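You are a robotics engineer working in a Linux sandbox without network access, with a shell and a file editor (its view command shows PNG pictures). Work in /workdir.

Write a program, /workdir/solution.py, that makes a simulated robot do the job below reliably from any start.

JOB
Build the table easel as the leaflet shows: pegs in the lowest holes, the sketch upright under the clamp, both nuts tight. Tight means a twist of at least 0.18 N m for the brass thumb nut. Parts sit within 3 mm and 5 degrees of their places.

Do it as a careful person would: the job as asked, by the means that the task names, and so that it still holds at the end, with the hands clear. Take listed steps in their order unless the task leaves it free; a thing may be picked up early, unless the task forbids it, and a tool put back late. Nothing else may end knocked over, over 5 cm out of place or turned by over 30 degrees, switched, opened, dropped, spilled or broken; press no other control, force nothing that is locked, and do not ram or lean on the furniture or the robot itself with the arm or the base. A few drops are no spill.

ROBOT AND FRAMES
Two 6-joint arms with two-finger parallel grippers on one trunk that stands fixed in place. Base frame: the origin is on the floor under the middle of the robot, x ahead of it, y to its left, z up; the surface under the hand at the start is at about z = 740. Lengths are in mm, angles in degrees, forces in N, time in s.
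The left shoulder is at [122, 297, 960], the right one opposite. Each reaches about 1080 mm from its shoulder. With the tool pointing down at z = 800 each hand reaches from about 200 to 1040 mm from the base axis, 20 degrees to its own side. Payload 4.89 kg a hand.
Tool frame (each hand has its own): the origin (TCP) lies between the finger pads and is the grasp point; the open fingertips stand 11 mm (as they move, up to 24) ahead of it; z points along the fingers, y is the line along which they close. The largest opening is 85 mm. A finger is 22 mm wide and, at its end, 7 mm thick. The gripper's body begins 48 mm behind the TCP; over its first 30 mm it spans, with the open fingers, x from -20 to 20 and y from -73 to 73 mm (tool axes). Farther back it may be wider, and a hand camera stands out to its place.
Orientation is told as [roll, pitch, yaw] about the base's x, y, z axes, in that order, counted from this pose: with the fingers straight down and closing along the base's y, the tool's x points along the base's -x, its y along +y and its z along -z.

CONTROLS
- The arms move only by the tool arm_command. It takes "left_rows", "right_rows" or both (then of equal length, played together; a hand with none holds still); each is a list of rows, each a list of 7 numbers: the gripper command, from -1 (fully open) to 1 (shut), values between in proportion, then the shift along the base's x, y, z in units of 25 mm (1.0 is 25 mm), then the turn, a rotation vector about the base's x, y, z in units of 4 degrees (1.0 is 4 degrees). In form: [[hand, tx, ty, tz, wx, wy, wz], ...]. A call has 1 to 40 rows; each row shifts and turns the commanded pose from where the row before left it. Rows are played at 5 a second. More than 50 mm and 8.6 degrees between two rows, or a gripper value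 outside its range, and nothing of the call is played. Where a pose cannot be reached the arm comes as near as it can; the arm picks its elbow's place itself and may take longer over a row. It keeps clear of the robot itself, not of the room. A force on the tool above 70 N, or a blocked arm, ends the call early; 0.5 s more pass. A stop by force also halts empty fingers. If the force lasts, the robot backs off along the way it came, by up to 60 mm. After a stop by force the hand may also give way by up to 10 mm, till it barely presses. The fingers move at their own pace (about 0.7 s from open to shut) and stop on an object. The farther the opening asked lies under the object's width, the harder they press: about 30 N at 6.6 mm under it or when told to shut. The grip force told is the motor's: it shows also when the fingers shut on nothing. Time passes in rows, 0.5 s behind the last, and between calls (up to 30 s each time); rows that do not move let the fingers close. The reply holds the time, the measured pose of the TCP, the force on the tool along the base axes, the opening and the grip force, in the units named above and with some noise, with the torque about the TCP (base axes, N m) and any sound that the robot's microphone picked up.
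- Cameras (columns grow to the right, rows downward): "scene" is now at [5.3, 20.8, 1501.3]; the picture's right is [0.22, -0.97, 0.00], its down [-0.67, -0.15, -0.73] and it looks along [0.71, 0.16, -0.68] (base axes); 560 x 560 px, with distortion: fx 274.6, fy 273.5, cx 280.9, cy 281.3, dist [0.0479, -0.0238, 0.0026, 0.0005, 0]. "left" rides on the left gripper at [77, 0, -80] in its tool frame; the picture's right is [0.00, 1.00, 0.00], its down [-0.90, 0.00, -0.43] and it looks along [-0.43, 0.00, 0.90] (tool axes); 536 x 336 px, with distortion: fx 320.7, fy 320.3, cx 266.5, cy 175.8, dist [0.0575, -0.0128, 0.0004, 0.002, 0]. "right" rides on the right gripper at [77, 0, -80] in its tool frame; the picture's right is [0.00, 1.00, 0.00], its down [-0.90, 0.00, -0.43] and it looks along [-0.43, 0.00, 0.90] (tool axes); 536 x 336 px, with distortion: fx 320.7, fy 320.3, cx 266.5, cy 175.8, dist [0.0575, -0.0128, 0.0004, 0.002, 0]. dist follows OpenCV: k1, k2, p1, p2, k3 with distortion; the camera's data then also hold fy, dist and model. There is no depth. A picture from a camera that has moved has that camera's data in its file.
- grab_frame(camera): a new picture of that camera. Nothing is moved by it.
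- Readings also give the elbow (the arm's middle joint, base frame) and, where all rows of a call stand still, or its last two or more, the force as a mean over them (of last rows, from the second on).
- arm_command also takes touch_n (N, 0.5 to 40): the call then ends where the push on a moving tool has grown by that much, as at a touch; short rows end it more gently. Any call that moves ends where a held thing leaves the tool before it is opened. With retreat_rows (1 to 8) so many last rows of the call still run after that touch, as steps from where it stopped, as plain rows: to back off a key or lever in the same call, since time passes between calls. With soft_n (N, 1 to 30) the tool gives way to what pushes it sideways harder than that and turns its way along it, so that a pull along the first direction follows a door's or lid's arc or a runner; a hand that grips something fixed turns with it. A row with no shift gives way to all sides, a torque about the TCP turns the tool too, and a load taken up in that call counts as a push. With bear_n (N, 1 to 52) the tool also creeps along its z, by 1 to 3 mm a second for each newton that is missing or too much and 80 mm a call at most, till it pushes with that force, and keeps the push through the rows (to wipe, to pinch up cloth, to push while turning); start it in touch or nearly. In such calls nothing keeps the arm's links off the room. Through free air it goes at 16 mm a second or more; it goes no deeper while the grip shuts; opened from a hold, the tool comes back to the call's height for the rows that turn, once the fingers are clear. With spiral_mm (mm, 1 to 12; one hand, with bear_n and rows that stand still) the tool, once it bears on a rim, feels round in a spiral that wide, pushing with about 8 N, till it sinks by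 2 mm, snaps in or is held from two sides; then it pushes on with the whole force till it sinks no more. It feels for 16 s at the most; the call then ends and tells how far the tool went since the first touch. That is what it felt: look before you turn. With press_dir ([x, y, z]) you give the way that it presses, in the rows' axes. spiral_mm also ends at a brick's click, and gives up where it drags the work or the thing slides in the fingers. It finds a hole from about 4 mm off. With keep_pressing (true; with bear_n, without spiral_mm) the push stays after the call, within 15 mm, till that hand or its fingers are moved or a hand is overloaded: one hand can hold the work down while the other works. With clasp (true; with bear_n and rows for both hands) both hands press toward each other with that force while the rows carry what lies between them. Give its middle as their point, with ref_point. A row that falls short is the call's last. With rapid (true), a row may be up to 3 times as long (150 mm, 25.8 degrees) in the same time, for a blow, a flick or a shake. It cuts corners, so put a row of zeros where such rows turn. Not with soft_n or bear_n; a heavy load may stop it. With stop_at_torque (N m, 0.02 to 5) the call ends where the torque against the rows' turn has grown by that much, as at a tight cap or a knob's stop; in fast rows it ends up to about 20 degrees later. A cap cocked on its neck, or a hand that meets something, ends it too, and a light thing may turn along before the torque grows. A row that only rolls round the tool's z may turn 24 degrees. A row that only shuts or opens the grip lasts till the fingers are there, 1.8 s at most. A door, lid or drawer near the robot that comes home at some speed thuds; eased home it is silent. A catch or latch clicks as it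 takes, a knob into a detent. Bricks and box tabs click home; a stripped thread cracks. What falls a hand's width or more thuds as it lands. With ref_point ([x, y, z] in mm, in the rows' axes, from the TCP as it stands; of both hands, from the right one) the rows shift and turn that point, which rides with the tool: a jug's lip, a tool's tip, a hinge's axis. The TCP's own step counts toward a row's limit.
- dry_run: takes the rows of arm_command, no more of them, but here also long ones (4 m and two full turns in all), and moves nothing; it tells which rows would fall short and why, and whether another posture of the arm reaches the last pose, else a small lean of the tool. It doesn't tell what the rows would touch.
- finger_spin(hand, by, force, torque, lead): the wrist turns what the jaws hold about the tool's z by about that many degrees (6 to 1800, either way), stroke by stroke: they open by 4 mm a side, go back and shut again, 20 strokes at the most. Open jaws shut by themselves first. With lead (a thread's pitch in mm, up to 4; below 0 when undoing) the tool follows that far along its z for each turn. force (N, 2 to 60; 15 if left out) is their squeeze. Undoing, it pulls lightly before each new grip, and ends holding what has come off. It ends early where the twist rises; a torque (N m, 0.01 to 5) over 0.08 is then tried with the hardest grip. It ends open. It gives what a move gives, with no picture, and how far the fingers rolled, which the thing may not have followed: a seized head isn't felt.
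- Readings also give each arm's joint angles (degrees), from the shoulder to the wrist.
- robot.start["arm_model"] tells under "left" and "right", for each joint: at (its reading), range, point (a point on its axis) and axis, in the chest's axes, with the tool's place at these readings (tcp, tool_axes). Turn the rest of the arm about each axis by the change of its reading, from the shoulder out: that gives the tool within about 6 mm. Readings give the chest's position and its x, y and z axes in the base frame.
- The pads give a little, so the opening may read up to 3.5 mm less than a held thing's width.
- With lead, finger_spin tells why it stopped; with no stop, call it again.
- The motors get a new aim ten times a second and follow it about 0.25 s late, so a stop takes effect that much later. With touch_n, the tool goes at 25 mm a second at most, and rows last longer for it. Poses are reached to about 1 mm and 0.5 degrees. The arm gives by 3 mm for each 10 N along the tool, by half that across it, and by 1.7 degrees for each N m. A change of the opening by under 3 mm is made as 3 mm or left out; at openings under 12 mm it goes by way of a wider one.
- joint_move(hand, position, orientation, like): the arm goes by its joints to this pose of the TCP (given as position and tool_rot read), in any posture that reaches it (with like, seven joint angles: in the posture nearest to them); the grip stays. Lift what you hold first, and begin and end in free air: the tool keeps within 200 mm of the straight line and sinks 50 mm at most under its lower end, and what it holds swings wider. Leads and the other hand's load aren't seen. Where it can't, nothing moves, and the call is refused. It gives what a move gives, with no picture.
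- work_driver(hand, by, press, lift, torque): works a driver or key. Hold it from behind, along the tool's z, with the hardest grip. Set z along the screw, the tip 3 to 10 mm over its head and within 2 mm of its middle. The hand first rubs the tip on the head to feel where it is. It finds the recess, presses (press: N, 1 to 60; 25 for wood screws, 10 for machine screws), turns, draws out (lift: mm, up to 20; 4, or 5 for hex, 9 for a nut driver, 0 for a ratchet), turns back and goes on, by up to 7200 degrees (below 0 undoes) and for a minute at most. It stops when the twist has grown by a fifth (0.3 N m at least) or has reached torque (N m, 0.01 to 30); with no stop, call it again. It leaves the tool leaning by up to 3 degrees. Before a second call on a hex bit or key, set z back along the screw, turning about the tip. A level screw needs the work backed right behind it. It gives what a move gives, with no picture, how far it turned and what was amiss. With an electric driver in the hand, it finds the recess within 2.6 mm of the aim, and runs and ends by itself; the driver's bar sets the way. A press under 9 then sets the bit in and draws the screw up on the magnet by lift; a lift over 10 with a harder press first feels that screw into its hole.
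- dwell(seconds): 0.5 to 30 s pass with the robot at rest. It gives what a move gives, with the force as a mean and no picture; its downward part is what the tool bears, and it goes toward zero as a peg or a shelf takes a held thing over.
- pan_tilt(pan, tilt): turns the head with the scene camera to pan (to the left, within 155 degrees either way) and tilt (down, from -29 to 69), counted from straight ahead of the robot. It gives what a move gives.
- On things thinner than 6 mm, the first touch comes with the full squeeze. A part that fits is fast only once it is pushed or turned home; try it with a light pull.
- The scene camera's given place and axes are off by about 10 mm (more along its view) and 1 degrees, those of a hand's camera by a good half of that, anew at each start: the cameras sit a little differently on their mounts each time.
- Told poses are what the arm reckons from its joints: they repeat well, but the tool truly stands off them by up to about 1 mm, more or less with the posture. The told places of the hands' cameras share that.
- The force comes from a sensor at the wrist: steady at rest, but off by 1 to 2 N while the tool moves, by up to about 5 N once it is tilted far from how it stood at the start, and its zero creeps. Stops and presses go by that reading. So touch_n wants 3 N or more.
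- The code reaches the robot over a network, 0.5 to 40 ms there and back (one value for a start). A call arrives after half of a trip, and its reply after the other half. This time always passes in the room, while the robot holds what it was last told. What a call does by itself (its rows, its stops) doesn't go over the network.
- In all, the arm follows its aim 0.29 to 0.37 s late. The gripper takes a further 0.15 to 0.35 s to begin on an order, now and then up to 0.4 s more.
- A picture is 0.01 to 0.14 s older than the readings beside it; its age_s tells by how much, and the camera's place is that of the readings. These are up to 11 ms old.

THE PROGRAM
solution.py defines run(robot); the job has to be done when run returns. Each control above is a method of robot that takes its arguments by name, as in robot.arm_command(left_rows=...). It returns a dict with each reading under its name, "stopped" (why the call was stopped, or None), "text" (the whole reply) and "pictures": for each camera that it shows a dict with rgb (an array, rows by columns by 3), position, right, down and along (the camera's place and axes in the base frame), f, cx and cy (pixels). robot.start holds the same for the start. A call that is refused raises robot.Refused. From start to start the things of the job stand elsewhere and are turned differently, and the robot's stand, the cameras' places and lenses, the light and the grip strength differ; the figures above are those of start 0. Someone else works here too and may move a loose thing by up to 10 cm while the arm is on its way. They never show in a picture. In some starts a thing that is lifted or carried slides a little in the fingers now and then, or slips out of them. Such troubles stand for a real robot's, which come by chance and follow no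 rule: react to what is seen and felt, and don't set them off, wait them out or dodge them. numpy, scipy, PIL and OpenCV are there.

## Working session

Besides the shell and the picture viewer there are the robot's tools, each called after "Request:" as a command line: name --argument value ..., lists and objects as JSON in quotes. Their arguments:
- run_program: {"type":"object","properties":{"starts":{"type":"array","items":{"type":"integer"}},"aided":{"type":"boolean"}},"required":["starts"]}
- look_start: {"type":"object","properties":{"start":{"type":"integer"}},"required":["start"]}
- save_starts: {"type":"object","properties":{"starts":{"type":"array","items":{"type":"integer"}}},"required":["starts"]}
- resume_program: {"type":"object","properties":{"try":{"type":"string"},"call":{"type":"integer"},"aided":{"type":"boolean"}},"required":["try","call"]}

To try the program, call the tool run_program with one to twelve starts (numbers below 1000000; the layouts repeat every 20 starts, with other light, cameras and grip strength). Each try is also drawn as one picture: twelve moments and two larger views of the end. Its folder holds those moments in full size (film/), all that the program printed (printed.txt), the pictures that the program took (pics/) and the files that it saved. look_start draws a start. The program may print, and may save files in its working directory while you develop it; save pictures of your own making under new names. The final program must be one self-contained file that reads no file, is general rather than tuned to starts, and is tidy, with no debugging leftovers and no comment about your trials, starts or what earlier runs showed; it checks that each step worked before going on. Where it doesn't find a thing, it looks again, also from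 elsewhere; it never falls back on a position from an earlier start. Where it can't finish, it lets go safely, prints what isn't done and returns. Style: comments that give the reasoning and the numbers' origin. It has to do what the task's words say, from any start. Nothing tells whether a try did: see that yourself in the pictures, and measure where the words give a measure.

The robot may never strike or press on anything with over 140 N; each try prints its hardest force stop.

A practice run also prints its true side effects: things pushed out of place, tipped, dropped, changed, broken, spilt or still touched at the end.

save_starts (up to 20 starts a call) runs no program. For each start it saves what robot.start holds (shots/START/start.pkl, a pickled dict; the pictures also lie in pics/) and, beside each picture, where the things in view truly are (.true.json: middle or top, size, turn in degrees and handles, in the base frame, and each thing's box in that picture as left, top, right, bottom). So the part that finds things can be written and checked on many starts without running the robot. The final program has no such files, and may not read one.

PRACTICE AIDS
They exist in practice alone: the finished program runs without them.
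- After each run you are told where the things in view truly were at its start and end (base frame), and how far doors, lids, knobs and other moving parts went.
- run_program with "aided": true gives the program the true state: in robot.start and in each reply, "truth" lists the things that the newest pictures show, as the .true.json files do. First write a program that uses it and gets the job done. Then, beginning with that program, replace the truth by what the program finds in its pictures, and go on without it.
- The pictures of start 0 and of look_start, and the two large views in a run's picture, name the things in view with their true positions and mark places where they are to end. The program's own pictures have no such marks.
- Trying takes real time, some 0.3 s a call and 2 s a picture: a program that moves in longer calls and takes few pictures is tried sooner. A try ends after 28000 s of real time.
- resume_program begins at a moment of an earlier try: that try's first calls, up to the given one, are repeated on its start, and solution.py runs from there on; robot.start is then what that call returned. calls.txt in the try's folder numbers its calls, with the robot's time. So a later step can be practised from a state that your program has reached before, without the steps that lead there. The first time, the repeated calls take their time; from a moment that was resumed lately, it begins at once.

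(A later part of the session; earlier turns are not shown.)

Request:
run_program --starts '[0,1,2,3,4,5,6,7,8,9]' --aided true

```text
start 0: the program ran to its end; ended at 35 s after 26 calls; force stops 0; side effects: none; picture: runs/014_start0/film.png
truly, at the start (base frame, mm): easel base middle [752.0, 100.0, 770.0], turned 88.0 degrees; canvas ledge middle [644.0, 440.0, 749.0], turned -88.0 degrees; sketched canvas middle [778.0, -161.0, 811.0], turned -98.0 degrees; canvas clamp middle [729.0, 328.0, 749.0], turned -80.0 degrees; top rail middle [807.0, 420.0, 746.0], turned -88.0 degrees; steel water cup middle [534.0, 151.0, 765.0], turned -10.0 degrees; easel upright middle [515.0, 489.0, 748.0], turned 4.0 degrees; ledge peg middle [927.0, -76.0, 764.0], turned 23.0 degrees; brass washer middle [533.0, -111.0, 769.0], turned -97.0 degrees; easel upright middle [579.0, 470.0, 748.0], turned -2.0 degrees; ledge peg middle [609.0, -35.0, 764.0], turned -93.0 degrees; brass washer middle [527.0, -166.0, 769.0], turned -97.0 degrees; brass thumb nut middle [514.0, -240.0, 767.0], turned -97.0 degrees; brass thumb nut middle [569.0, -246.0, 767.0], turned -97.0 degrees; small parts block middle [549.0, -183.0, 754.0], turned -97.0 degrees; canvas holder middle [778.0, -161.0, 755.0], turned -98.0 degrees
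truly, at the end (base frame, mm): easel base middle [752.0, 100.0, 770.0], turned 88.0 degrees; canvas ledge middle [644.0, 440.0, 749.0], turned -88.0 degrees; sketched canvas middle [778.0, -161.0, 811.0], turned -98.0 degrees; canvas clamp middle [729.0, 328.0, 749.0], turned -80.0 degrees; top rail middle [807.0, 420.0, 746.0], turned -88.0 degrees; steel water cup middle [534.0, 151.0, 765.0], turned -10.0 degrees; easel upright middle [515.0, 489.0, 748.0], turned 4.0 degrees; ledge peg middle [927.0, -76.0, 764.0], turned 23.0 degrees; brass washer middle [533.0, -111.0, 769.0], turned -97.0 degrees; easel upright middle [579.0, 470.0, 748.0], turned -2.0 degrees; ledge peg middle [609.0, -35.0, 764.0], turned -93.0 degrees; brass washer middle [527.0, -166.0, 769.0], turned -97.0 degrees; brass thumb nut middle [514.0, -240.0, 767.0], turned -97.0 degrees; brass thumb nut middle [569.0, -246.0, 767.0], turned -97.0 degrees; small parts block middle [549.0, -183.0, 754.0], turned -97.0 degrees; canvas holder middle [778.0, -161.0, 755.0], turned -98.0 degrees

start 1: the program ran to its end; ended at 34 s after 26 calls; force stops 0; side effects: none; picture: runs/014_start1/film.png
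truly, at the start (base frame, mm): easel base middle [820.0, -38.0, 770.0], turned -57.0 degrees; canvas ledge middle [789.0, 325.0, 749.0], turned -91.0 degrees; sketched canvas middle [934.0, -282.0, 811.0], turned -60.0 degrees; canvas clamp middle [879.0, 247.0, 749.0], turned -99.0 degrees; top rail middle [975.0, 246.0, 746.0], turned -88.0 degrees; steel water cup middle [635.0, -282.0, 765.0], turned 2.0 degrees; easel upright middle [635.0, 279.0, 748.0], turned 1.0 degrees; ledge peg middle [653.0, -72.0, 764.0], turned 18.0 degrees; brass washer middle [737.0, -239.0, 769.0], turned -83.0 degrees; easel upright middle [686.0, 250.0, 748.0], turned 0.0 degrees; ledge peg middle [637.0, -152.0, 764.0], turned 119.0 degrees; brass washer middle [744.0, -294.0, 769.0], turned -83.0 degrees; brass thumb nut middle [750.0, -369.0, 767.0], turned -83.0 degrees; brass thumb nut middle [806.0, -361.0, 767.0], turned -83.0 degrees; small parts block middle [770.0, -305.0, 754.0], turned -83.0 degrees
truly, at the end (base frame, mm): easel base middle [820.0, -38.0, 770.0], turned -57.0 degrees; canvas ledge middle [789.0, 325.0, 749.0], turned -91.0 degrees; sketched canvas middle [934.0, -282.0, 811.0], turned -60.0 degrees; canvas clamp middle [879.0, 247.0, 749.0], turned -99.0 degrees; top rail middle [975.0, 246.0, 746.0], turned -88.0 degrees; steel water cup middle [635.0, -282.0, 765.0], turned 2.0 degrees; easel upright middle [635.0, 279.0, 748.0], turned 1.0 degrees; ledge peg middle [653.0, -72.0, 764.0], turned 18.0 degrees; brass washer middle [737.0, -239.0, 769.0], turned -83.0 degrees; easel upright middle [686.0, 250.0, 748.0], turned 0.0 degrees; ledge peg middle [637.0, -152.0, 764.0], turned 119.0 degrees; brass washer middle [744.0, -294.0, 769.0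], turned -83.0 degrees; brass thumb nut middle [750.0, -369.0, 767.0], turned -83.0 degrees; brass thumb nut middle [806.0, -361.0, 767.0], turned -83.0 degrees; small parts block middle [770.0, -305.0, 754.0], turned -83.0 degrees

start 2: the program ran to its end; ended at 34 s after 26 calls; force stops 0; side effects: none; picture: runs/014_start2/film.png
truly, at the start (base frame, mm): easel base middle [864.0, -30.0, 770.0], turned -2.0 degrees; canvas ledge middle [744.0, 293.0, 749.0], turned -91.0 degrees; sketched canvas middle [898.0, -240.0, 811.0], turned -118.0 degrees; canvas clamp middle [908.0, 265.0, 749.0], turned -95.0 degrees; top rail middle [805.0, 100.0, 746.0], turned 169.0 degrees; steel water cup middle [670.0, 77.0, 765.0], turned 1.0 degrees; easel upright middle [594.0, 305.0, 748.0], turned 0.0 degrees; ledge peg middle [685.0, -205.0, 764.0], turned -137.0 degrees; brass washer middle [677.0, -278.0, 769.0], turned -87.0 degrees; easel upright middle [665.0, 318.0, 748.0], turned 6.0 degrees; ledge peg middle [690.0, -41.0, 764.0], turned -59.0 degrees; brass washer middle [679.0, -333.0, 769.0], turned -87.0 degrees; brass thumb nut middle [679.0, -408.0, 767.0], turned -87.0 degrees; brass thumb nut middle [735.0, -405.0, 767.0], turned -87.0 degrees; small parts block middle [704.0, -346.0, 754.0], turned -87.0 degrees; canvas holder middle [898.0, -240.0, 755.0], turned -118.0 degrees
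truly, at the end (base frame, mm): easel base middle [864.0, -30.0, 770.0], turned -2.0 degrees; canvas ledge middle [744.0, 293.0, 749.0], turned -91.0 degrees; sketched canvas middle [898.0, -240.0, 811.0], turned -118.0 degrees; canvas clamp middle [908.0, 265.0, 749.0], turned -95.0 degrees; top rail middle [805.0, 100.0, 746.0], turned 169.0 degrees; steel water cup middle [670.0, 77.0, 765.0], turned 1.0 degrees; easel upright middle [594.0, 305.0, 748.0], turned 0.0 degrees; ledge peg middle [685.0, -205.0, 764.0], turned -137.0 degrees; brass washer middle [677.0, -278.0, 769.0], turned -87.0 degrees; easel upright middle [665.0, 318.0, 748.0], turned 6.0 degrees; ledge peg middle [690.0, -41.0, 764.0], turned -59.0 degrees; brass washer middle [679.0, -333.0, 769.0], turned -87.0 degrees; brass thumb nut middle [679.0, -408.0, 767.0], turned -87.0 degrees; brass thumb nut middle [735.0, -405.0, 767.0], turned -87.0 degrees; small parts block middle [704.0, -346.0, 754.0], turned -87.0 degrees

start 3: the program ran to its end; ended at 36 s after 26 calls; force stops 0; side effects: none; picture: runs/014_start3/film.png
truly, at the start (base frame, mm): easel base middle [697.0, 21.0, 770.0], turned -61.0 degrees; canvas ledge middle [695.0, 394.0, 749.0], turned 89.0 degrees; sketched canvas middle [832.0, -257.0, 811.0], turned -76.0 degrees; canvas clamp middle [789.0, 333.0, 749.0], turned -89.0 degrees; top rail middle [853.0, 297.0, 746.0], turned -91.0 degrees; steel water cup middle [726.0, -384.0, 765.0], turned -4.0 degrees; easel upright middle [537.0, 342.0, 748.0], turned 12.0 degrees; ledge peg middle [878.0, -40.0, 764.0], turned -96.0 degrees; brass washer middle [568.0, -176.0, 769.0], turned -89.0 degrees; easel upright middle [610.0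, 311.0, 748.0], turned 2.0 degrees; ledge peg middle [899.0, -111.0, 764.0], turned 118.0 degrees; brass washer middle [569.0, -231.0, 769.0], turned -89.0 degrees; brass thumb nut middle [567.0, -306.0, 767.0], turned -89.0 degrees; brass thumb nut middle [623.0, -305.0, 767.0], turned -89.0 degrees; small parts block middle [593.0, -246.0, 754.0], turned -89.0 degrees
truly, at the end (base frame, mm): easel base middle [697.0, 21.0, 770.0], turned -61.0 degrees; canvas ledge middle [695.0, 394.0, 749.0], turned 89.0 degrees; sketched canvas middle [832.0, -257.0, 811.0], turned -76.0 degrees; canvas clamp middle [789.0, 333.0, 749.0], turned -89.0 degrees; top rail middle [853.0, 297.0, 746.0], turned -91.0 degrees; steel water cup middle [726.0, -384.0, 765.0], turned -4.0 degrees; easel upright middle [537.0, 342.0, 748.0], turned 12.0 degrees; ledge peg middle [878.0, -40.0, 764.0], turned -96.0 degrees; brass washer middle [568.0, -176.0, 769.0], turned -89.0 degrees; easel upright middle [610.0, 311.0, 748.0], turned 2.0 degrees; ledge peg middle [899.0, -111.0, 764.0], turned 118.0 degrees; brass washer middle [569.0, -231.0, 769.0], turned -89.0 degrees; brass thumb nut middle [567.0, -306.0, 767.0], turned -89.0 degrees; brass thumb nut middle [623.0, -305.0, 767.0], turned -89.0 degrees; small parts block middle [593.0, -246.0, 754.0], turned -89.0 degrees; canvas holder middle [832.0, -257.0, 755.0], turned -76.0 degrees

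start 4: the program ran to its end; ended at 35 s after 26 calls; force stops 0; side effects: none; picture: runs/014_start4/film.png
truly, at the start (base frame, mm): easel base middle [846.0, 64.0, 770.0], turned -88.0 degrees; canvas ledge middle [810.0, 353.0, 749.0], turned -107.0 degrees; sketched canvas middle [860.0, -167.0, 811.0], turned -92.0 degrees; canvas clamp middle [907.0, 445.0, 749.0], turned 89.0 degrees; top rail middle [965.0, 323.0, 746.0], turned 90.0 degrees; steel water cup middle [645.0, 161.0, 765.0], turned -95.0 degrees; easel upright middle [635.0, 396.0, 748.0], turned 5.0 degrees; brass washer middle [700.0, -121.0, 769.0], turned -92.0 degrees; easel upright middle [708.0, 421.0, 748.0], turned 4.0 degrees; ledge peg middle [619.0, -163.0, 764.0], turned 67.0 degrees; brass washer middle [698.0, -176.0, 769.0], turned -92.0 degrees; brass thumb nut middle [691.0, -250.0, 767.0], turned -92.0 degrees; brass thumb nut middle [747.0, -252.0, 767.0], turned -92.0 degrees; small parts block middle [721.0, -191.0, 754.0], turned -92.0 degrees; canvas holder middle [860.0, -167.0, 755.0], turned -92.0 degrees
truly, at the end (base frame, mm): easel base middle [846.0, 64.0, 770.0], turned -88.0 degrees; canvas ledge middle [810.0, 353.0, 749.0], turned -107.0 degrees; sketched canvas middle [860.0, -167.0, 811.0], turned -92.0 degrees; canvas clamp middle [907.0, 445.0, 749.0], turned 89.0 degrees; top rail middle [965.0, 323.0, 746.0], turned 90.0 degrees; steel water cup middle [645.0, 161.0, 765.0], turned -95.0 degrees; easel upright middle [635.0, 396.0, 748.0], turned 5.0 degrees; ledge peg middle [1038.0, 72.0, 764.0], turned -67.0 degrees; brass washer middle [700.0, -121.0, 769.0], turned -92.0 degrees; easel upright middle [708.0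, 421.0, 748.0], turned 4.0 degrees; ledge peg middle [619.0, -163.0, 764.0], turned 67.0 degrees; brass washer middle [698.0, -176.0, 769.0], turned -92.0 degrees; brass thumb nut middle [691.0, -250.0, 767.0], turned -92.0 degrees; brass thumb nut middle [747.0, -252.0, 767.0], turned -92.0 degrees; small parts block middle [721.0, -191.0, 754.0], turned -92.0 degrees; canvas holder middle [860.0, -167.0, 755.0], turned -92.0 degrees

start 5: the program ran to its end; ended at 34 s after 26 calls; force stops 0; side effects: none; picture: runs/014_start5/film.png
truly, at the start (base frame, mm): easel base middle [932.0, 49.0, 770.0], turned -175.0 degrees; canvas ledge middle [689.0, 314.0, 749.0], turned -86.0 degrees; sketched canvas middle [866.0, -171.0, 811.0], turned -80.0 degrees; canvas clamp middle [839.0, 271.0, 749.0], turned -84.0 degrees; top rail middle [858.0, 476.0, 746.0], turned -99.0 degrees; steel water cup middle [735.0, 87.0, 765.0], turned 91.0 degrees; easel upright middle [583.0, 435.0, 748.0], turned -1.0 degrees; ledge peg middle [561.0, -305.0, 764.0], turned 68.0 degrees; brass washer middle [588.0, -53.0, 769.0], turned -105.0 degrees; easel upright middle [627.0, 383.0, 748.0], turned 1.0 degrees; ledge peg middle [698.0, -190.0, 764.0], turned -15.0 degrees; brass washer middle [574.0, -106.0, 769.0], turned -105.0 degrees; brass thumb nut middle [551.0, -177.0, 767.0], turned -105.0 degrees; brass thumb nut middle [605.0, -192.0, 767.0], turned -105.0 degrees; small parts block middle [593.0, -126.0, 754.0], turned -105.0 degrees; canvas holder middle [866.0, -171.0, 755.0], turned -80.0 degrees
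truly, at the end (base frame, mm): easel base middle [932.0, 49.0, 770.0], turned -175.0 degrees; canvas ledge middle [689.0, 314.0, 749.0], turned -86.0 degrees; sketched canvas middle [866.0, -171.0, 811.0], turned -80.0 degrees; canvas clamp middle [839.0, 271.0, 749.0], turned -84.0 degrees; top rail middle [858.0, 476.0, 746.0], turned -99.0 degrees; steel water cup middle [735.0, 87.0, 765.0], turned 91.0 degrees; easel upright middle [583.0, 435.0, 748.0], turned -1.0 degrees; ledge peg middle [561.0, -305.0, 764.0], turned 68.0 degrees; brass washer middle [588.0, -53.0, 769.0], turned -105.0 degrees; easel upright middle [627.0, 383.0, 748.0], turned 1.0 degrees; ledge peg middle [698.0, -190.0, 764.0], turned -15.0 degrees; brass washer middle [574.0, -106.0, 769.0], turned -105.0 degrees; brass thumb nut middle [551.0, -177.0, 767.0], turned -105.0 degrees; brass thumb nut middle [605.0, -192.0, 767.0], turned -105.0 degrees; small parts block middle [593.0, -126.0, 754.0], turned -105.0 degrees; canvas holder middle [866.0, -171.0, 755.0], turned -80.0 degrees

start 6: the program ran to its end; ended at 34 s after 26 calls; force stops 0; side effects: none; picture: runs/014_start6/film.png
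truly, at the start (base frame, mm): easel base middle [816.0, 26.0, 770.0], turned -82.0 degrees; canvas ledge middle [752.0, 315.0, 749.0], turned -89.0 degrees; sketched canvas middle [828.0, -266.0, 811.0], turned -109.0 degrees; canvas clamp middle [822.0, 295.0, 749.0], turned -90.0 degrees; top rail middle [879.0, 314.0, 746.0], turned -90.0 degrees; steel water cup middle [669.0, 1.0, 765.0], turned -102.0 degrees; easel upright middle [575.0, 291.0, 748.0], turned 7.0 degrees; ledge peg middle [767.0, -135.0, 764.0], turned -99.0 degrees; brass washer middle [640.0, -261.0, 769.0], turned -90.0 degrees; easel upright middle [639.0, 329.0, 748.0], turned 5.0 degrees; ledge peg middle [695.0, -151.0, 764.0], turned 86.0 degrees; brass washer middle [640.0, -316.0, 769.0], turned -90.0 degrees; brass thumb nut middle [636.0, -391.0, 767.0], turned -90.0 degrees; brass thumb nut middle [692.0, -391.0, 767.0], turned -90.0 degrees; small parts block middle [664.0, -331.0, 754.0], turned -90.0 degrees
truly, at the end (base frame, mm): easel base middle [816.0, 26.0, 770.0], turned -82.0 degrees; canvas ledge middle [752.0, 315.0, 749.0], turned -89.0 degrees; sketched canvas middle [828.0, -266.0, 811.0], turned -109.0 degrees; canvas clamp middle [822.0, 295.0, 749.0], turned -90.0 degrees; top rail middle [879.0, 314.0, 746.0], turned -90.0 degrees; steel water cup middle [669.0, 1.0, 765.0], turned -102.0 degrees; easel upright middle [575.0, 291.0, 748.0], turned 7.0 degrees; ledge peg middle [767.0, -135.0, 764.0], turned -99.0 degrees; brass washer middle [640.0, -261.0, 769.0], turned -90.0 degrees; easel upright middle [639.0, 329.0, 748.0], turned 5.0 degrees; ledge peg middle [695.0, -151.0, 764.0], turned 86.0 degrees; brass washer middle [640.0, -316.0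, 769.0], turned -90.0 degrees; brass thumb nut middle [636.0, -391.0, 767.0], turned -90.0 degrees; brass thumb nut middle [692.0, -391.0, 767.0], turned -90.0 degrees; small parts block middle [664.0, -331.0, 754.0], turned -90.0 degrees; canvas holder middle [828.0, -266.0, 755.0], turned -109.0 degrees

start 7: the program ran to its end; ended at 34 s after 26 calls; force stops 0; side effects: none; picture: runs/014_start7/film.png
truly, at the start (base frame, mm): easel base middle [677.0, -16.0, 770.0], turned -66.0 degrees; canvas ledge middle [650.0, 279.0, 749.0], turned -86.0 degrees; sketched canvas middle [709.0, -314.0, 811.0], turned -109.0 degrees; canvas clamp middle [726.0, 270.0, 749.0], turned -90.0 degrees; top rail middle [802.0, 309.0, 746.0], turned -73.0 degrees; steel water cup middle [470.0, -336.0, 765.0], turned 32.0 degrees; easel upright middle [497.0, 214.0, 748.0], turned 9.0 degrees; ledge peg middle [833.0, -70.0, 764.0], turned 4.0 degrees; brass washer middle [553.0, -217.0, 769.0], turned -92.0 degrees; easel upright middle [580.0, 326.0, 748.0], turned -4.0 degrees; ledge peg middle [866.0, -225.0, 764.0], turned -84.0 degrees; brass washer middle [550.0, -272.0, 769.0], turned -92.0 degrees; brass thumb nut middle [543.0, -347.0, 767.0], turned -92.0 degrees; brass thumb nut middle [599.0, -349.0, 767.0], turned -92.0 degrees; small parts block middle [574.0, -288.0, 754.0], turned -92.0 degrees; canvas holder middle [709.0, -314.0, 755.0], turned -109.0 degrees
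truly, at the end (base frame, mm): easel base middle [677.0, -16.0, 770.0], turned -66.0 degrees; canvas ledge middle [650.0, 279.0, 749.0], turned -86.0 degrees; sketched canvas middle [709.0, -314.0, 811.0], turned -109.0 degrees; canvas clamp middle [726.0, 270.0, 749.0], turned -90.0 degrees; top rail middle [802.0, 309.0, 746.0], turned -73.0 degrees; steel water cup middle [470.0, -336.0, 765.0], turned 32.0 degrees; easel upright middle [497.0, 214.0, 748.0], turned 9.0 degrees; ledge peg middle [833.0, -70.0, 764.0], turned 4.0 degrees; brass washer middle [553.0, -217.0, 769.0], turned -92.0 degrees; easel upright middle [580.0, 326.0, 748.0], turned -4.0 degrees; ledge peg middle [866.0, -225.0, 764.0], turned -84.0 degrees; brass washer middle [550.0, -272.0, 769.0], turned -92.0 degrees; brass thumb nut middle [543.0, -347.0, 767.0], turned -92.0 degrees; brass thumb nut middle [599.0, -349.0, 767.0], turned -92.0 degrees; small parts block middle [574.0, -288.0, 754.0], turned -92.0 degrees; canvas holder middle [709.0, -314.0, 755.0], turned -109.0 degrees

start 8: the program ran to its end; ended at 34 s after 26 calls; force stops 0; side effects: none; picture: runs/014_start8/film.png
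truly, at the start (base frame, mm): easel base middle [692.0, -49.0, 770.0], turned 160.0 degrees; canvas ledge middle [723.0, 120.0, 749.0], turned 179.0 degrees; sketched canvas middle [800.0, -282.0, 811.0], turned -69.0 degrees; canvas clamp middle [715.0, 286.0, 749.0], turned -109.0 degrees; top rail middle [811.0, 295.0, 746.0], turned -85.0 degrees; steel water cup middle [491.0, 28.0, 765.0], turned -113.0 degrees; easel upright middle [476.0, 262.0, 748.0], turned 8.0 degrees; ledge peg middle [869.0, -120.0, 764.0], turned -12.0 degrees; brass washer middle [617.0, -220.0, 769.0], turned -96.0 degrees; easel upright middle [536.0, 330.0, 748.0], turned -1.0 degrees; ledge peg middle [522.0, -54.0, 764.0], turned 177.0 degrees; brass washer middle [611.0, -274.0, 769.0], turned -96.0 degrees; brass thumb nut middle [599.0, -349.0, 767.0], turned -96.0 degrees; brass thumb nut middle [654.0, -355.0, 767.0], turned -96.0 degrees; small parts block middle [633.0, -292.0, 754.0], turned -96.0 degrees; canvas holder middle [800.0, -282.0, 755.0], turned -69.0 degrees
truly, at the end (base frame, mm): easel base middle [692.0, -49.0, 770.0], turned 160.0 degrees; canvas ledge middle [723.0, 120.0, 749.0], turned 179.0 degrees; sketched canvas middle [800.0, -282.0, 811.0], turned -69.0 degrees; canvas clamp middle [715.0, 286.0, 749.0], turned -109.0 degrees; top rail middle [811.0, 295.0, 746.0], turned -85.0 degrees; steel water cup middle [491.0, 28.0, 765.0], turned -113.0 degrees; easel upright middle [476.0, 262.0, 748.0], turned 8.0 degrees; ledge peg middle [869.0, -120.0, 764.0], turned -12.0 degrees; brass washer middle [617.0, -220.0, 769.0], turned -96.0 degrees; easel upright middle [536.0, 330.0, 748.0], turned -1.0 degrees; ledge peg middle [522.0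, -54.0, 764.0], turned 177.0 degrees; brass washer middle [611.0, -274.0, 769.0], turned -96.0 degrees; brass thumb nut middle [599.0, -349.0, 767.0], turned -96.0 degrees; brass thumb nut middle [654.0, -355.0, 767.0], turned -96.0 degrees; small parts block middle [633.0, -292.0, 754.0], turned -96.0 degrees; canvas holder middle [800.0, -282.0, 755.0], turned -69.0 degrees

start 9: the program ran to its end; ended at 36 s after 26 calls; force stops 0; side effects: none; picture: runs/014_start9/film.png
truly, at the start (base frame, mm): easel base middle [631.0, 122.0, 770.0], turned -179.0 degrees; canvas ledge middle [907.0, 143.0, 749.0], turned 162.0 degrees; sketched canvas middle [904.0, -28.0, 811.0], turned -100.0 degrees; canvas clamp middle [737.0, 431.0, 749.0], turned -78.0 degrees; top rail middle [846.0, 450.0, 746.0], turned -82.0 degrees; steel water cup middle [543.0, -47.0, 765.0], turned 104.0 degrees; easel upright middle [532.0, 382.0, 748.0], turned 5.0 degrees; ledge peg middle [534.0, 13.0, 764.0], turned 11.0 degrees; brass washer middle [633.0, -59.0, 769.0], turned -89.0 degrees; easel upright middle [656.0, 430.0, 748.0], turned 2.0 degrees; ledge peg middle [790.0, -22.0, 764.0], turned 148.0 degrees; brass washer middle [634.0, -114.0, 769.0], turned -89.0 degrees; brass thumb nut middle [631.0, -189.0, 767.0], turned -89.0 degrees; brass thumb nut middle [687.0, -188.0, 767.0], turned -89.0 degrees; small parts block middle [658.0, -128.0, 754.0], turned -89.0 degrees; canvas holder middle [904.0, -28.0, 755.0], turned -100.0 degrees
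truly, at the end (base frame, mm): easel base middle [631.0, 122.0, 770.0], turned -179.0 degrees; canvas ledge middle [907.0, 143.0, 749.0], turned 162.0 degrees; sketched canvas middle [904.0, -28.0, 811.0], turned -100.0 degrees; canvas clamp middle [737.0, 431.0, 749.0], turned -78.0 degrees; top rail middle [846.0, 450.0, 746.0], turned -82.0 degrees; steel water cup middle [543.0, -47.0, 765.0], turned 104.0 degrees; easel upright middle [532.0, 382.0, 748.0], turned 5.0 degrees; ledge peg middle [534.0, 13.0, 764.0], turned 11.0 degrees; brass washer middle [633.0, -59.0, 769.0], turned -89.0 degrees; easel upright middle [656.0, 430.0, 748.0], turned 2.0 degrees; ledge peg middle [790.0, -22.0, 764.0], turned 148.0 degrees; brass washer middle [634.0, -114.0, 769.0], turned -89.0 degrees; brass thumb nut middle [631.0, -189.0, 767.0], turned -89.0 degrees; brass thumb nut middle [687.0, -188.0, 767.0], turned -89.0 degrees; small parts block middle [658.0, -128.0, 754.0], turned -89.0 degrees
```

```bash
ls /workdir/runs; ls /workdir/runs/*_start5 /workdir/runs/*_start5/pics
```

```text
002_start14
003_start14
004_start34
005_start34
006_start34
007_start34
008_start34
009_start34
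010_start34
011_start34
012_start34
013_start34
014_start0
014_start1
014_start2
014_start3
014_start4
014_start5
014_start6
014_start7
014_start8
014_start9
/workdir/runs/014_start5:
calls.txt
film
film.png
pics
printed.txt
solution.py
survey.pkl

/workdir/runs/014_start5/pics:
000_left.json
000_left.png
000_right.json
000_right.png
000_scene.json
000_scene.png
003_left.json
003_left.png
006_left.json
006_left.png
008_left.json
008_left.png
011_left.json
011_left.png
013_left.json
013_left.png
015_left.json
015_left.png
019_right.json
019_right.png
021_right.json
021_right.png
024_right.json
024_right.png
026_right.json
026_right.png
028_right.json
028_right.png
031_right.json
031_right.png
```

Request:
run_program --starts '[10,11,12,13,14,15,16,17,18,19]' --aided true

```text
start 10: the program ran to its end; ended at 35 s after 26 calls; force stops 0; side effects: none; picture: runs/015_start10/film.png
truly, at the start (base frame, mm): easel base middle [947.0, 27.0, 770.0], turned -166.0 degrees; canvas ledge middle [679.0, 411.0, 749.0], turned -89.0 degrees; sketched canvas middle [806.0, -231.0, 811.0], turned -88.0 degrees; canvas clamp middle [777.0, 324.0, 749.0], turned -83.0 degrees; top rail middle [845.0, 370.0, 746.0], turned -90.0 degrees; steel water cup middle [663.0, -22.0, 765.0], turned -105.0 degrees; easel upright middle [577.0, 401.0, 748.0], turned 2.0 degrees; ledge peg middle [558.0, -217.0, 764.0], turned 132.0 degrees; brass washer middle [664.0, -142.0, 769.0], turned -100.0 degrees; easel upright middle [625.0, 399.0, 748.0], turned 0.0 degrees; ledge peg middle [599.0, 98.0, 764.0], turned 5.0 degrees; brass washer middle [654.0, -196.0, 769.0], turned -100.0 degrees; brass thumb nut middle [637.0, -269.0, 767.0], turned -100.0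 degrees; brass thumb nut middle [692.0, -279.0, 767.0], turned -100.0 degrees; small parts block middle [675.0, -215.0, 754.0], turned -100.0 degrees; canvas holder middle [806.0, -231.0, 755.0], turned -88.0 degrees
truly, at the end (base frame, mm): easel base middle [947.0, 27.0, 770.0], turned -166.0 degrees; canvas ledge middle [679.0, 411.0, 749.0], turned -89.0 degrees; sketched canvas middle [806.0, -231.0, 811.0], turned -88.0 degrees; canvas clamp middle [777.0, 324.0, 749.0], turned -83.0 degrees; top rail middle [845.0, 370.0, 746.0], turned -90.0 degrees; steel water cup middle [663.0, -22.0, 765.0], turned -105.0 degrees; easel upright middle [577.0, 401.0, 748.0], turned 2.0 degrees; ledge peg middle [558.0, -217.0, 764.0], turned 132.0 degrees; brass washer middle [664.0, -142.0, 769.0], turned -100.0 degrees; easel upright middle [625.0, 399.0, 748.0], turned 0.0 degrees; ledge peg middle [599.0, 98.0, 764.0], turned 5.0 degrees; brass washer middle [654.0, -196.0, 769.0], turned -100.0 degrees; brass thumb nut middle [637.0, -269.0, 767.0], turned -100.0 degrees; brass thumb nut middle [692.0, -279.0, 767.0], turned -100.0 degrees; small parts block middle [675.0, -215.0, 754.0], turned -100.0 degrees; canvas holder middle [806.0, -231.0, 755.0], turned -88.0 degrees

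start 11: the program ran to its end; ended at 35 s after 26 calls; force stops 0; side effects: none; picture: runs/015_start11/film.png
truly, at the start (base frame, mm): easel base middle [955.0, 42.0, 770.0], turned 179.0 degrees; canvas ledge middle [691.0, 379.0, 749.0], turned -96.0 degrees; sketched canvas middle [794.0, -204.0, 811.0], turned -75.0 degrees; canvas clamp middle [778.0, 351.0, 749.0], turned -84.0 degrees; top rail middle [849.0, 283.0, 746.0], turned -88.0 degrees; steel water cup middle [662.0, 98.0, 765.0], turned 145.0 degrees; easel upright middle [552.0, 381.0, 748.0], turned 14.0 degrees; ledge peg middle [736.0, 35.0, 764.0], turned -122.0 degrees; brass washer middle [632.0, -100.0, 769.0], turned -89.0 degrees; easel upright middle [627.0, 316.0, 748.0], turned 0.0 degrees; ledge peg middle [647.0, -314.0, 764.0], turned -147.0 degrees; brass washer middle [633.0, -155.0, 769.0], turned -89.0 degrees; brass thumb nut middle [631.0, -230.0, 767.0], turned -89.0 degrees; brass thumb nut middle [687.0, -229.0, 767.0], turned -89.0 degrees; small parts block middle [658.0, -170.0, 754.0], turned -89.0 degrees; canvas holder middle [794.0, -204.0, 755.0], turned -75.0 degrees
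truly, at the end (base frame, mm): easel base middle [955.0, 42.0, 770.0], turned 179.0 degrees; canvas ledge middle [691.0, 379.0, 749.0], turned -96.0 degrees; sketched canvas middle [794.0, -204.0, 811.0], turned -75.0 degrees; canvas clamp middle [778.0, 351.0, 749.0], turned -84.0 degrees; top rail middle [849.0, 283.0, 746.0], turned -88.0 degrees; steel water cup middle [662.0, 98.0, 765.0], turned 145.0 degrees; easel upright middle [552.0, 381.0, 748.0], turned 14.0 degrees; ledge peg middle [736.0, 35.0, 764.0], turned -122.0 degrees; brass washer middle [632.0, -100.0, 769.0], turned -89.0 degrees; easel upright middle [627.0, 316.0, 748.0], turned 0.0 degrees; ledge peg middle [647.0, -314.0, 764.0], turned -147.0 degrees; brass washer middle [633.0, -155.0, 769.0], turned -89.0 degrees; brass thumb nut middle [631.0, -230.0, 767.0], turned -89.0 degrees; brass thumb nut middle [687.0, -229.0, 767.0], turned -89.0 degrees; small parts block middle [658.0, -170.0, 754.0], turned -89.0 degrees; canvas holder middle [794.0, -204.0, 755.0], turned -75.0 degrees

start 12: the program ran to its end; ended at 34 s after 26 calls; force stops 0; side effects: none; picture: runs/015_start12/film.png
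truly, at the start (base frame, mm): easel base middle [748.0, 18.0, 770.0], turned 7.0 degrees; canvas ledge middle [592.0, 332.0, 749.0], turned -90.0 degrees; sketched canvas middle [746.0, -218.0, 811.0], turned -104.0 degrees; canvas clamp middle [673.0, 224.0, 749.0], turned -90.0 degrees; top rail middle [743.0, 278.0, 746.0], turned -96.0 degrees; steel water cup middle [557.0, 82.0, 765.0], turned -164.0 degrees; easel upright middle [450.0, 277.0, 748.0], turned -16.0 degrees; ledge peg middle [500.0, -10.0, 764.0], turned 25.0 degrees; brass washer middle [559.0, -226.0, 769.0], turned -98.0 degrees; easel upright middle [526.0, 324.0, 748.0], turned 0.0 degrees; ledge peg middle [431.0, -156.0, 764.0], turned 61.0 degrees; brass washer middle [551.0, -281.0, 769.0], turned -98.0 degrees; brass thumb nut middle [537.0, -354.0, 767.0], turned -98.0 degrees; brass thumb nut middle [593.0, -362.0, 767.0], turned -98.0 degrees; canvas holder middle [746.0, -218.0, 755.0], turned -104.0 degrees; small parts block middle [573.0, -299.0, 754.0], turned -98.0 degrees
truly, at the end (base frame, mm): easel base middle [748.0, 18.0, 770.0], turned 7.0 degrees; canvas ledge middle [592.0, 332.0, 749.0], turned -90.0 degrees; sketched canvas middle [746.0, -218.0, 811.0], turned -104.0 degrees; canvas clamp middle [673.0, 224.0, 749.0], turned -90.0 degrees; top rail middle [743.0, 278.0, 746.0], turned -96.0 degrees; steel water cup middle [557.0, 82.0, 765.0], turned -164.0 degrees; easel upright middle [450.0, 277.0, 748.0], turned -16.0 degrees; ledge peg middle [500.0, -10.0, 764.0], turned 25.0 degrees; brass washer middle [559.0, -226.0, 769.0], turned -98.0 degrees; easel upright middle [526.0, 324.0, 748.0], turned 0.0 degrees; ledge peg middle [431.0, -156.0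, 764.0], turned 61.0 degrees; brass washer middle [551.0, -281.0, 769.0], turned -98.0 degrees; brass thumb nut middle [537.0, -354.0, 767.0], turned -98.0 degrees; brass thumb nut middle [593.0, -362.0, 767.0], turned -98.0 degrees; canvas holder middle [746.0, -218.0, 755.0], turned -104.0 degrees; small parts block middle [573.0, -299.0, 754.0], turned -98.0 degrees

start 13: the program ran to its end; ended at 33 s after 26 calls; force stops 0; side effects: none; picture: runs/015_start13/film.png
truly, at the start (base frame, mm): easel base middle [719.0, 50.0, 770.0], turned -93.0 degrees; canvas ledge middle [753.0, 339.0, 749.0], turned -86.0 degrees; sketched canvas middle [884.0, -173.0, 811.0], turned -107.0 degrees; canvas clamp middle [826.0, 320.0, 749.0], turned -90.0 degrees; top rail middle [906.0, 344.0, 746.0], turned -77.0 degrees; steel water cup middle [584.0, -39.0, 765.0], turned -134.0 degrees; easel upright middle [599.0, 361.0, 748.0], turned 8.0 degrees; ledge peg middle [916.0, -47.0, 764.0], turned -69.0 degrees; brass washer middle [670.0, -146.0, 769.0], turned -96.0 degrees; easel upright middle [678.0, 324.0, 748.0], turned 3.0 degrees; ledge peg middle [693.0, -359.0, 764.0], turned 126.0 degrees; brass washer middle [664.0, -200.0, 769.0], turned -96.0 degrees; brass thumb nut middle [651.0, -274.0, 767.0], turned -96.0 degrees; brass thumb nut middle [707.0, -280.0, 767.0], turned -96.0 degrees; small parts block middle [686.0, -218.0, 754.0], turned -96.0 degrees
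truly, at the end (base frame, mm): easel base middle [719.0, 50.0, 770.0], turned -93.0 degrees; canvas ledge middle [753.0, 339.0, 749.0], turned -86.0 degrees; sketched canvas middle [884.0, -173.0, 811.0], turned -107.0 degrees; canvas clamp middle [826.0, 320.0, 749.0], turned -90.0 degrees; top rail middle [906.0, 344.0, 746.0], turned -77.0 degrees; steel water cup middle [584.0, -39.0, 765.0], turned -134.0 degrees; easel upright middle [599.0, 361.0, 748.0], turned 8.0 degrees; ledge peg middle [916.0, -47.0, 764.0], turned -69.0 degrees; brass washer middle [670.0, -146.0, 769.0], turned -96.0 degrees; easel upright middle [678.0, 324.0, 748.0], turned 3.0 degrees; ledge peg middle [693.0, -359.0, 764.0], turned 126.0 degrees; brass washer middle [664.0, -200.0, 769.0], turned -96.0 degrees; brass thumb nut middle [651.0, -274.0, 767.0], turned -96.0 degrees; brass thumb nut middle [707.0, -280.0, 767.0], turned -96.0 degrees; small parts block middle [686.0, -218.0, 754.0], turned -96.0 degrees; canvas holder middle [884.0, -173.0, 755.0], turned -107.0 degrees

start 14: the program ran to its end; ended at 34 s after 26 calls; force stops 0; side effects: none; picture: runs/015_start14/film.png
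truly, at the start (base frame, mm): easel base middle [650.0, 87.0, 770.0], turned -92.0 degrees; canvas ledge middle [590.0, 346.0, 749.0], turned -88.0 degrees; sketched canvas middle [666.0, -290.0, 811.0], turned -109.0 degrees; canvas clamp middle [675.0, 341.0, 749.0], turned -100.0 degrees; top rail middle [761.0, 340.0, 746.0], turned -96.0 degrees; steel water cup middle [472.0, 29.0, 765.0], turned -60.0 degrees; easel upright middle [452.0, 242.0, 748.0], turned 11.0 degrees; ledge peg middle [813.0, -24.0, 764.0], turned -92.0 degrees; brass washer middle [500.0, -222.0, 769.0], turned -93.0 degrees; easel upright middle [526.0, 317.0, 748.0], turned -3.0 degrees; ledge peg middle [866.0, -50.0, 764.0], turned 180.0 degrees; brass washer middle [497.0, -277.0, 769.0], turned -93.0 degrees; brass thumb nut middle [489.0, -351.0, 767.0], turned -93.0 degrees; brass thumb nut middle [545.0, -354.0, 767.0], turned -93.0 degrees; small parts block middle [520.0, -293.0, 754.0], turned -93.0 degrees; canvas holder middle [666.0, -290.0, 755.0], turned -109.0 degrees
truly, at the end (base frame, mm): easel base middle [650.0, 87.0, 770.0], turned -92.0 degrees; canvas ledge middle [590.0, 346.0, 749.0], turned -88.0 degrees; sketched canvas middle [666.0, -290.0, 811.0], turned -109.0 degrees; canvas clamp middle [675.0, 341.0, 749.0], turned -100.0 degrees; top rail middle [761.0, 340.0, 746.0], turned -96.0 degrees; steel water cup middle [472.0, 29.0, 765.0], turned -60.0 degrees; easel upright middle [452.0, 242.0, 748.0], turned 11.0 degrees; ledge peg middle [813.0, -24.0, 764.0], turned -92.0 degrees; brass washer middle [500.0, -222.0, 769.0], turned -93.0 degrees; easel upright middle [526.0, 317.0, 748.0], turned -3.0 degrees; ledge peg middle [866.0,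 -50.0, 764.0], turned 180.0 degrees; brass washer middle [497.0, -277.0, 769.0], turned -93.0 degrees; brass thumb nut middle [489.0, -351.0, 767.0], turned -93.0 degrees; brass thumb nut middle [545.0, -354.0, 767.0], turned -93.0 degrees; canvas holder middle [666.0, -290.0, 755.0], turned -109.0 degrees; small parts block middle [520.0, -293.0, 754.0], turned -93.0 degrees

start 15: the program ran to its end; ended at 35 s after 26 calls; force stops 0; side effects: none; picture: runs/015_start15/film.png
truly, at the start (base frame, mm): easel base middle [676.0, 118.0, 770.0], turned -71.0 degrees; canvas ledge middle [693.0, 437.0, 749.0], turned -87.0 degrees; sketched canvas middle [792.0, -144.0, 811.0], turned -85.0 degrees; canvas clamp middle [815.0, 360.0, 749.0], turned 85.0 degrees; top rail middle [940.0, 123.0, 746.0], turned -45.0 degrees; steel water cup middle [518.0, -251.0, 765.0], turned 14.0 degrees; easel upright middle [522.0, 402.0, 748.0], turned 1.0 degrees; brass washer middle [641.0, -70.0, 769.0], turned -94.0 degrees; easel upright middle [613.0, 445.0, 748.0], turned 10.0 degrees; ledge peg middle [603.0, -283.0, 764.0], turned 20.0 degrees; brass washer middle [637.0, -124.0, 769.0], turned -94.0 degrees; brass thumb nut middle [628.0, -199.0, 767.0], turned -94.0 degrees; brass thumb nut middle [684.0, -203.0, 767.0], turned -94.0 degrees; small parts block middle [660.0, -141.0, 754.0], turned -94.0 degrees; canvas holder middle [792.0, -144.0, 755.0], turned -85.0 degrees
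truly, at the end (base frame, mm): easel base middle [676.0, 118.0, 770.0], turned -71.0 degrees; canvas ledge middle [693.0, 437.0, 749.0], turned -87.0 degrees; sketched canvas middle [792.0, -144.0, 811.0], turned -85.0 degrees; canvas clamp middle [815.0, 360.0, 749.0], turned 85.0 degrees; top rail middle [940.0, 123.0, 746.0], turned -45.0 degrees; steel water cup middle [518.0, -251.0, 765.0], turned 14.0 degrees; easel upright middle [522.0, 402.0, 748.0], turned 1.0 degrees; ledge peg middle [989.0, -20.0, 764.0], turned -85.0 degrees; brass washer middle [641.0, -70.0, 769.0], turned -94.0 degrees; easel upright middle [613.0, 445.0, 748.0], turned 10.0 degrees; ledge peg middle [603.0, -283.0, 764.0], turned 20.0 degrees; brass washer middle [637.0, -124.0, 769.0], turned -94.0 degrees; brass thumb nut middle [628.0, -199.0, 767.0], turned -94.0 degrees; brass thumb nut middle [684.0, -203.0, 767.0], turned -94.0 degrees; small parts block middle [660.0, -141.0, 754.0], turned -94.0 degrees; canvas holder middle [792.0, -144.0, 755.0], turned -85.0 degrees

start 16: the program ran to its end; ended at 34 s after 26 calls; force stops 0; side effects: none; picture: runs/015_start16/film.png
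truly, at the start (base frame, mm): easel base middle [609.0, 91.0, 770.0], turned -171.0 degrees; canvas ledge middle [645.0, 326.0, 749.0], turned -94.0 degrees; sketched canvas middle [872.0, -110.0, 811.0], turned -106.0 degrees; canvas clamp middle [735.0, 363.0, 749.0], turned -86.0 degrees; top rail middle [795.0, 320.0, 746.0], turned -90.0 degrees; steel water cup middle [671.0, -60.0, 765.0], turned -176.0 degrees; easel upright middle [515.0, 378.0, 748.0], turned -3.0 degrees; ledge peg middle [477.0, -33.0, 764.0], turned -153.0 degrees; brass washer middle [571.0, -164.0, 769.0], turned -86.0 degrees; easel upright middle [568.0, 365.0, 748.0], turned -3.0 degrees; ledge peg middle [611.0, -65.0, 764.0], turned -133.0 degrees; brass washer middle [575.0, -219.0, 769.0], turned -86.0 degrees; brass thumb nut middle [576.0, -294.0, 767.0], turned -86.0 degrees; brass thumb nut middle [631.0, -290.0, 767.0], turned -86.0 degrees; small parts block middle [599.0, -232.0, 754.0], turned -86.0 degrees; canvas holder middle [872.0, -110.0, 755.0], turned -106.0 degrees
truly, at the end (base frame, mm): easel base middle [609.0, 91.0, 770.0], turned -171.0 degrees; canvas ledge middle [645.0, 326.0, 749.0], turned -94.0 degrees; sketched canvas middle [872.0, -110.0, 811.0], turned -106.0 degrees; canvas clamp middle [735.0, 363.0, 749.0], turned -86.0 degrees; top rail middle [795.0, 320.0, 746.0], turned -90.0 degrees; steel water cup middle [671.0, -60.0, 765.0], turned -176.0 degrees; easel upright middle [515.0, 378.0, 748.0], turned -3.0 degrees; ledge peg middle [477.0, -33.0, 764.0], turned -153.0 degrees; brass washer middle [571.0, -164.0, 769.0], turned -86.0 degrees; easel upright middle [568.0, 365.0, 748.0], turned -3.0 degrees; ledge peg middle [611.0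, -65.0, 764.0], turned -133.0 degrees; brass washer middle [575.0, -219.0, 769.0], turned -86.0 degrees; brass thumb nut middle [576.0, -294.0, 767.0], turned -86.0 degrees; brass thumb nut middle [631.0, -290.0, 767.0], turned -86.0 degrees; small parts block middle [599.0, -232.0, 754.0], turned -86.0 degrees; canvas holder middle [872.0, -110.0, 755.0], turned -106.0 degrees

start 17: the program ran to its end; ended at 34 s after 26 calls; force stops 0; side effects: none; picture: runs/015_start17/film.png
truly, at the start (base frame, mm): easel base middle [638.0, -43.0, 770.0], turned -13.0 degrees; canvas ledge middle [856.0, -106.0, 749.0], turned -73.0 degrees; sketched canvas middle [797.0, -374.0, 811.0], turned -72.0 degrees; canvas clamp middle [720.0, 214.0, 749.0], turned -72.0 degrees; top rail middle [846.0, 101.0, 746.0], turned -82.0 degrees; steel water cup middle [549.0, -270.0, 765.0], turned -154.0 degrees; easel upright middle [531.0, 250.0, 748.0], turned 9.0 degrees; ledge peg middle [538.0, -425.0, 764.0], turned 73.0 degrees; brass washer middle [626.0, -280.0, 769.0], turned -90.0 degrees; easel upright middle [601.0, 223.0, 748.0], turned 4.0 degrees; ledge peg middle [591.0, -178.0, 764.0], turned -110.0 degrees; brass washer middle [626.0, -335.0, 769.0], turned -90.0 degrees; brass thumb nut middle [622.0, -410.0, 767.0], turned -90.0 degrees; brass thumb nut middle [678.0, -410.0, 767.0], turned -90.0 degrees; small parts block middle [650.0, -350.0, 754.0], turned -90.0 degrees
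truly, at the end (base frame, mm): easel base middle [638.0, -43.0, 770.0], turned -13.0 degrees; canvas ledge middle [856.0, -106.0, 749.0], turned -73.0 degrees; sketched canvas middle [797.0, -374.0, 811.0], turned -72.0 degrees; canvas clamp middle [720.0, 214.0, 749.0], turned -72.0 degrees; top rail middle [846.0, 101.0, 746.0], turned -82.0 degrees; steel water cup middle [549.0, -270.0, 765.0], turned -154.0 degrees; easel upright middle [531.0, 250.0, 748.0], turned 9.0 degrees; ledge peg middle [538.0, -425.0, 764.0], turned 73.0 degrees; brass washer middle [626.0, -280.0, 769.0], turned -90.0 degrees; easel upright middle [601.0, 223.0, 748.0], turned 4.0 degrees; ledge peg middle [591.0, -178.0, 764.0], turned -110.0 degrees; brass washer middle [626.0, -335.0, 769.0], turned -90.0 degrees; brass thumb nut middle [622.0, -410.0, 767.0], turned -90.0 degrees; brass thumb nut middle [678.0, -410.0, 767.0], turned -90.0 degrees; small parts block middle [650.0, -350.0, 754.0], turned -90.0 degrees

start 18: the program ran to its end; ended at 36 s after 26 calls; force stops 0; side effects: none; picture: runs/015_start18/film.png
truly, at the start (base frame, mm): easel base middle [787.0, 67.0, 770.0], turned 5.0 degrees; canvas ledge middle [696.0, 429.0, 749.0], turned -97.0 degrees; sketched canvas middle [826.0, -137.0, 811.0], turned -80.0 degrees; canvas clamp middle [782.0, 408.0, 749.0], turned -88.0 degrees; top rail middle [850.0, 396.0, 746.0], turned -89.0 degrees; steel water cup middle [540.0, -180.0, 765.0], turned -5.0 degrees; easel upright middle [528.0, 339.0, 748.0], turned 1.0 degrees; ledge peg middle [571.0, 32.0, 764.0], turned 144.0 degrees; brass washer middle [672.0, -128.0, 769.0], turned -101.0 degrees; easel upright middle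 [593.0, 429.0, 748.0], turned 0.0 degrees; ledge peg middle [662.0, 272.0, 764.0], turned 9.0 degrees; brass washer middle [661.0, -182.0, 769.0], turned -101.0 degrees; brass thumb nut middle [643.0, -255.0, 767.0], turned -101.0 degrees; brass thumb nut middle [698.0, -265.0, 767.0], turned -101.0 degrees; small parts block middle [682.0, -201.0, 754.0], turned -101.0 degrees; canvas holder middle [826.0, -137.0, 755.0], turned -80.0 degrees
truly, at the end (base frame, mm): easel base middle [787.0, 67.0, 770.0], turned 5.0 degrees; canvas ledge middle [696.0, 429.0, 749.0], turned -97.0 degrees; sketched canvas middle [826.0, -137.0, 811.0], turned -80.0 degrees; canvas clamp middle [782.0, 408.0, 749.0], turned -88.0 degrees; top rail middle [850.0, 396.0, 746.0], turned -89.0 degrees; steel water cup middle [540.0, -180.0, 765.0], turned -5.0 degrees; easel upright middle [528.0, 339.0, 748.0], turned 1.0 degrees; ledge peg middle [571.0, 32.0, 764.0], turned 144.0 degrees; brass washer middle [672.0, -128.0, 769.0], turned -101.0 degrees; easel upright middle [593.0, 429.0, 748.0], turned 0.0 degrees; ledge peg middle [662.0, 272.0, 764.0], turned 9.0 degrees; brass washer middle [661.0, -182.0, 769.0], turned -101.0 degrees; brass thumb nut middle [643.0, -255.0, 767.0], turned -101.0 degrees; brass thumb nut middle [698.0, -265.0, 767.0], turned -101.0 degrees; small parts block middle [682.0, -201.0, 754.0], turned -101.0 degrees; canvas holder middle [826.0, -137.0, 755.0], turned -80.0 degrees

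start 19: the program ran to its end; ended at 34 s after 26 calls; force stops 0; side effects: none; picture: runs/015_start19/film.png
truly, at the start (base frame, mm): easel base middle [619.0, 76.0, 770.0], turned -84.0 degrees; canvas ledge middle [652.0, 422.0, 749.0], turned -89.0 degrees; sketched canvas middle [764.0, -170.0, 811.0], turned -86.0 degrees; canvas clamp middle [730.0, 357.0, 749.0], turned -86.0 degrees; top rail middle [791.0, 379.0, 746.0], turned -89.0 degrees; steel water cup middle [474.0, -3.0, 765.0], turned -31.0 degrees; easel upright middle [508.0, 367.0, 748.0], turned 3.0 degrees; ledge peg middle [800.0, 62.0, 764.0], turned -117.0 degrees; brass washer middle [546.0, -107.0, 769.0], turned -85.0 degrees; easel upright middle [575.0, 370.0, 748.0], turned -4.0 degrees; ledge peg middle [917.0, -123.0, 764.0], turned 40.0 degrees; brass washer middle [550.0, -161.0, 769.0], turned -85.0 degrees; brass thumb nut middle [552.0, -236.0, 767.0], turned -85.0 degrees; brass thumb nut middle [608.0, -232.0, 767.0], turned -85.0 degrees; small parts block middle [575.0, -174.0, 754.0], turned -85.0 degrees; canvas holder middle [764.0, -170.0, 755.0], turned -86.0 degrees
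truly, at the end (base frame, mm): easel base middle [619.0, 76.0, 770.0], turned -84.0 degrees; canvas ledge middle [652.0, 422.0, 749.0], turned -89.0 degrees; sketched canvas middle [764.0, -170.0, 811.0], turned -86.0 degrees; canvas clamp middle [730.0, 357.0, 749.0], turned -86.0 degrees; top rail middle [791.0, 379.0, 746.0], turned -89.0 degrees; steel water cup middle [474.0, -3.0, 765.0], turned -31.0 degrees; easel upright middle [508.0, 367.0, 748.0], turned 3.0 degrees; ledge peg middle [800.0, 62.0, 764.0], turned -117.0 degrees; brass washer middle [546.0, -107.0, 769.0], turned -85.0 degrees; easel upright middle [575.0, 370.0, 748.0], turned -4.0 degrees; ledge peg middle [917.0, -123.0, 764.0], turned 40.0 degrees; brass washer middle [550.0, -161.0, 769.0], turned -85.0 degrees; brass thumb nut middle [552.0, -236.0, 767.0], turned -85.0 degrees; brass thumb nut middle [608.0, -232.0, 767.0], turned -85.0 degrees; small parts block middle [575.0, -174.0, 754.0], turned -85.0 degrees; canvas holder middle [764.0, -170.0, 755.0], turned -86.0 degrees
```

```bash
cd /workdir; cat runs/01[45]_*/printed.txt | sort | uniq -c; python3 -c "
import sys,glob; sys.path.insert(0,'dev')
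from mont import mont
mont(sorted(glob.glob('runs/014_start4/pics/0*t.png'))[2:],'m0.png',3,1.1)
"
```

```text
(no output)
```

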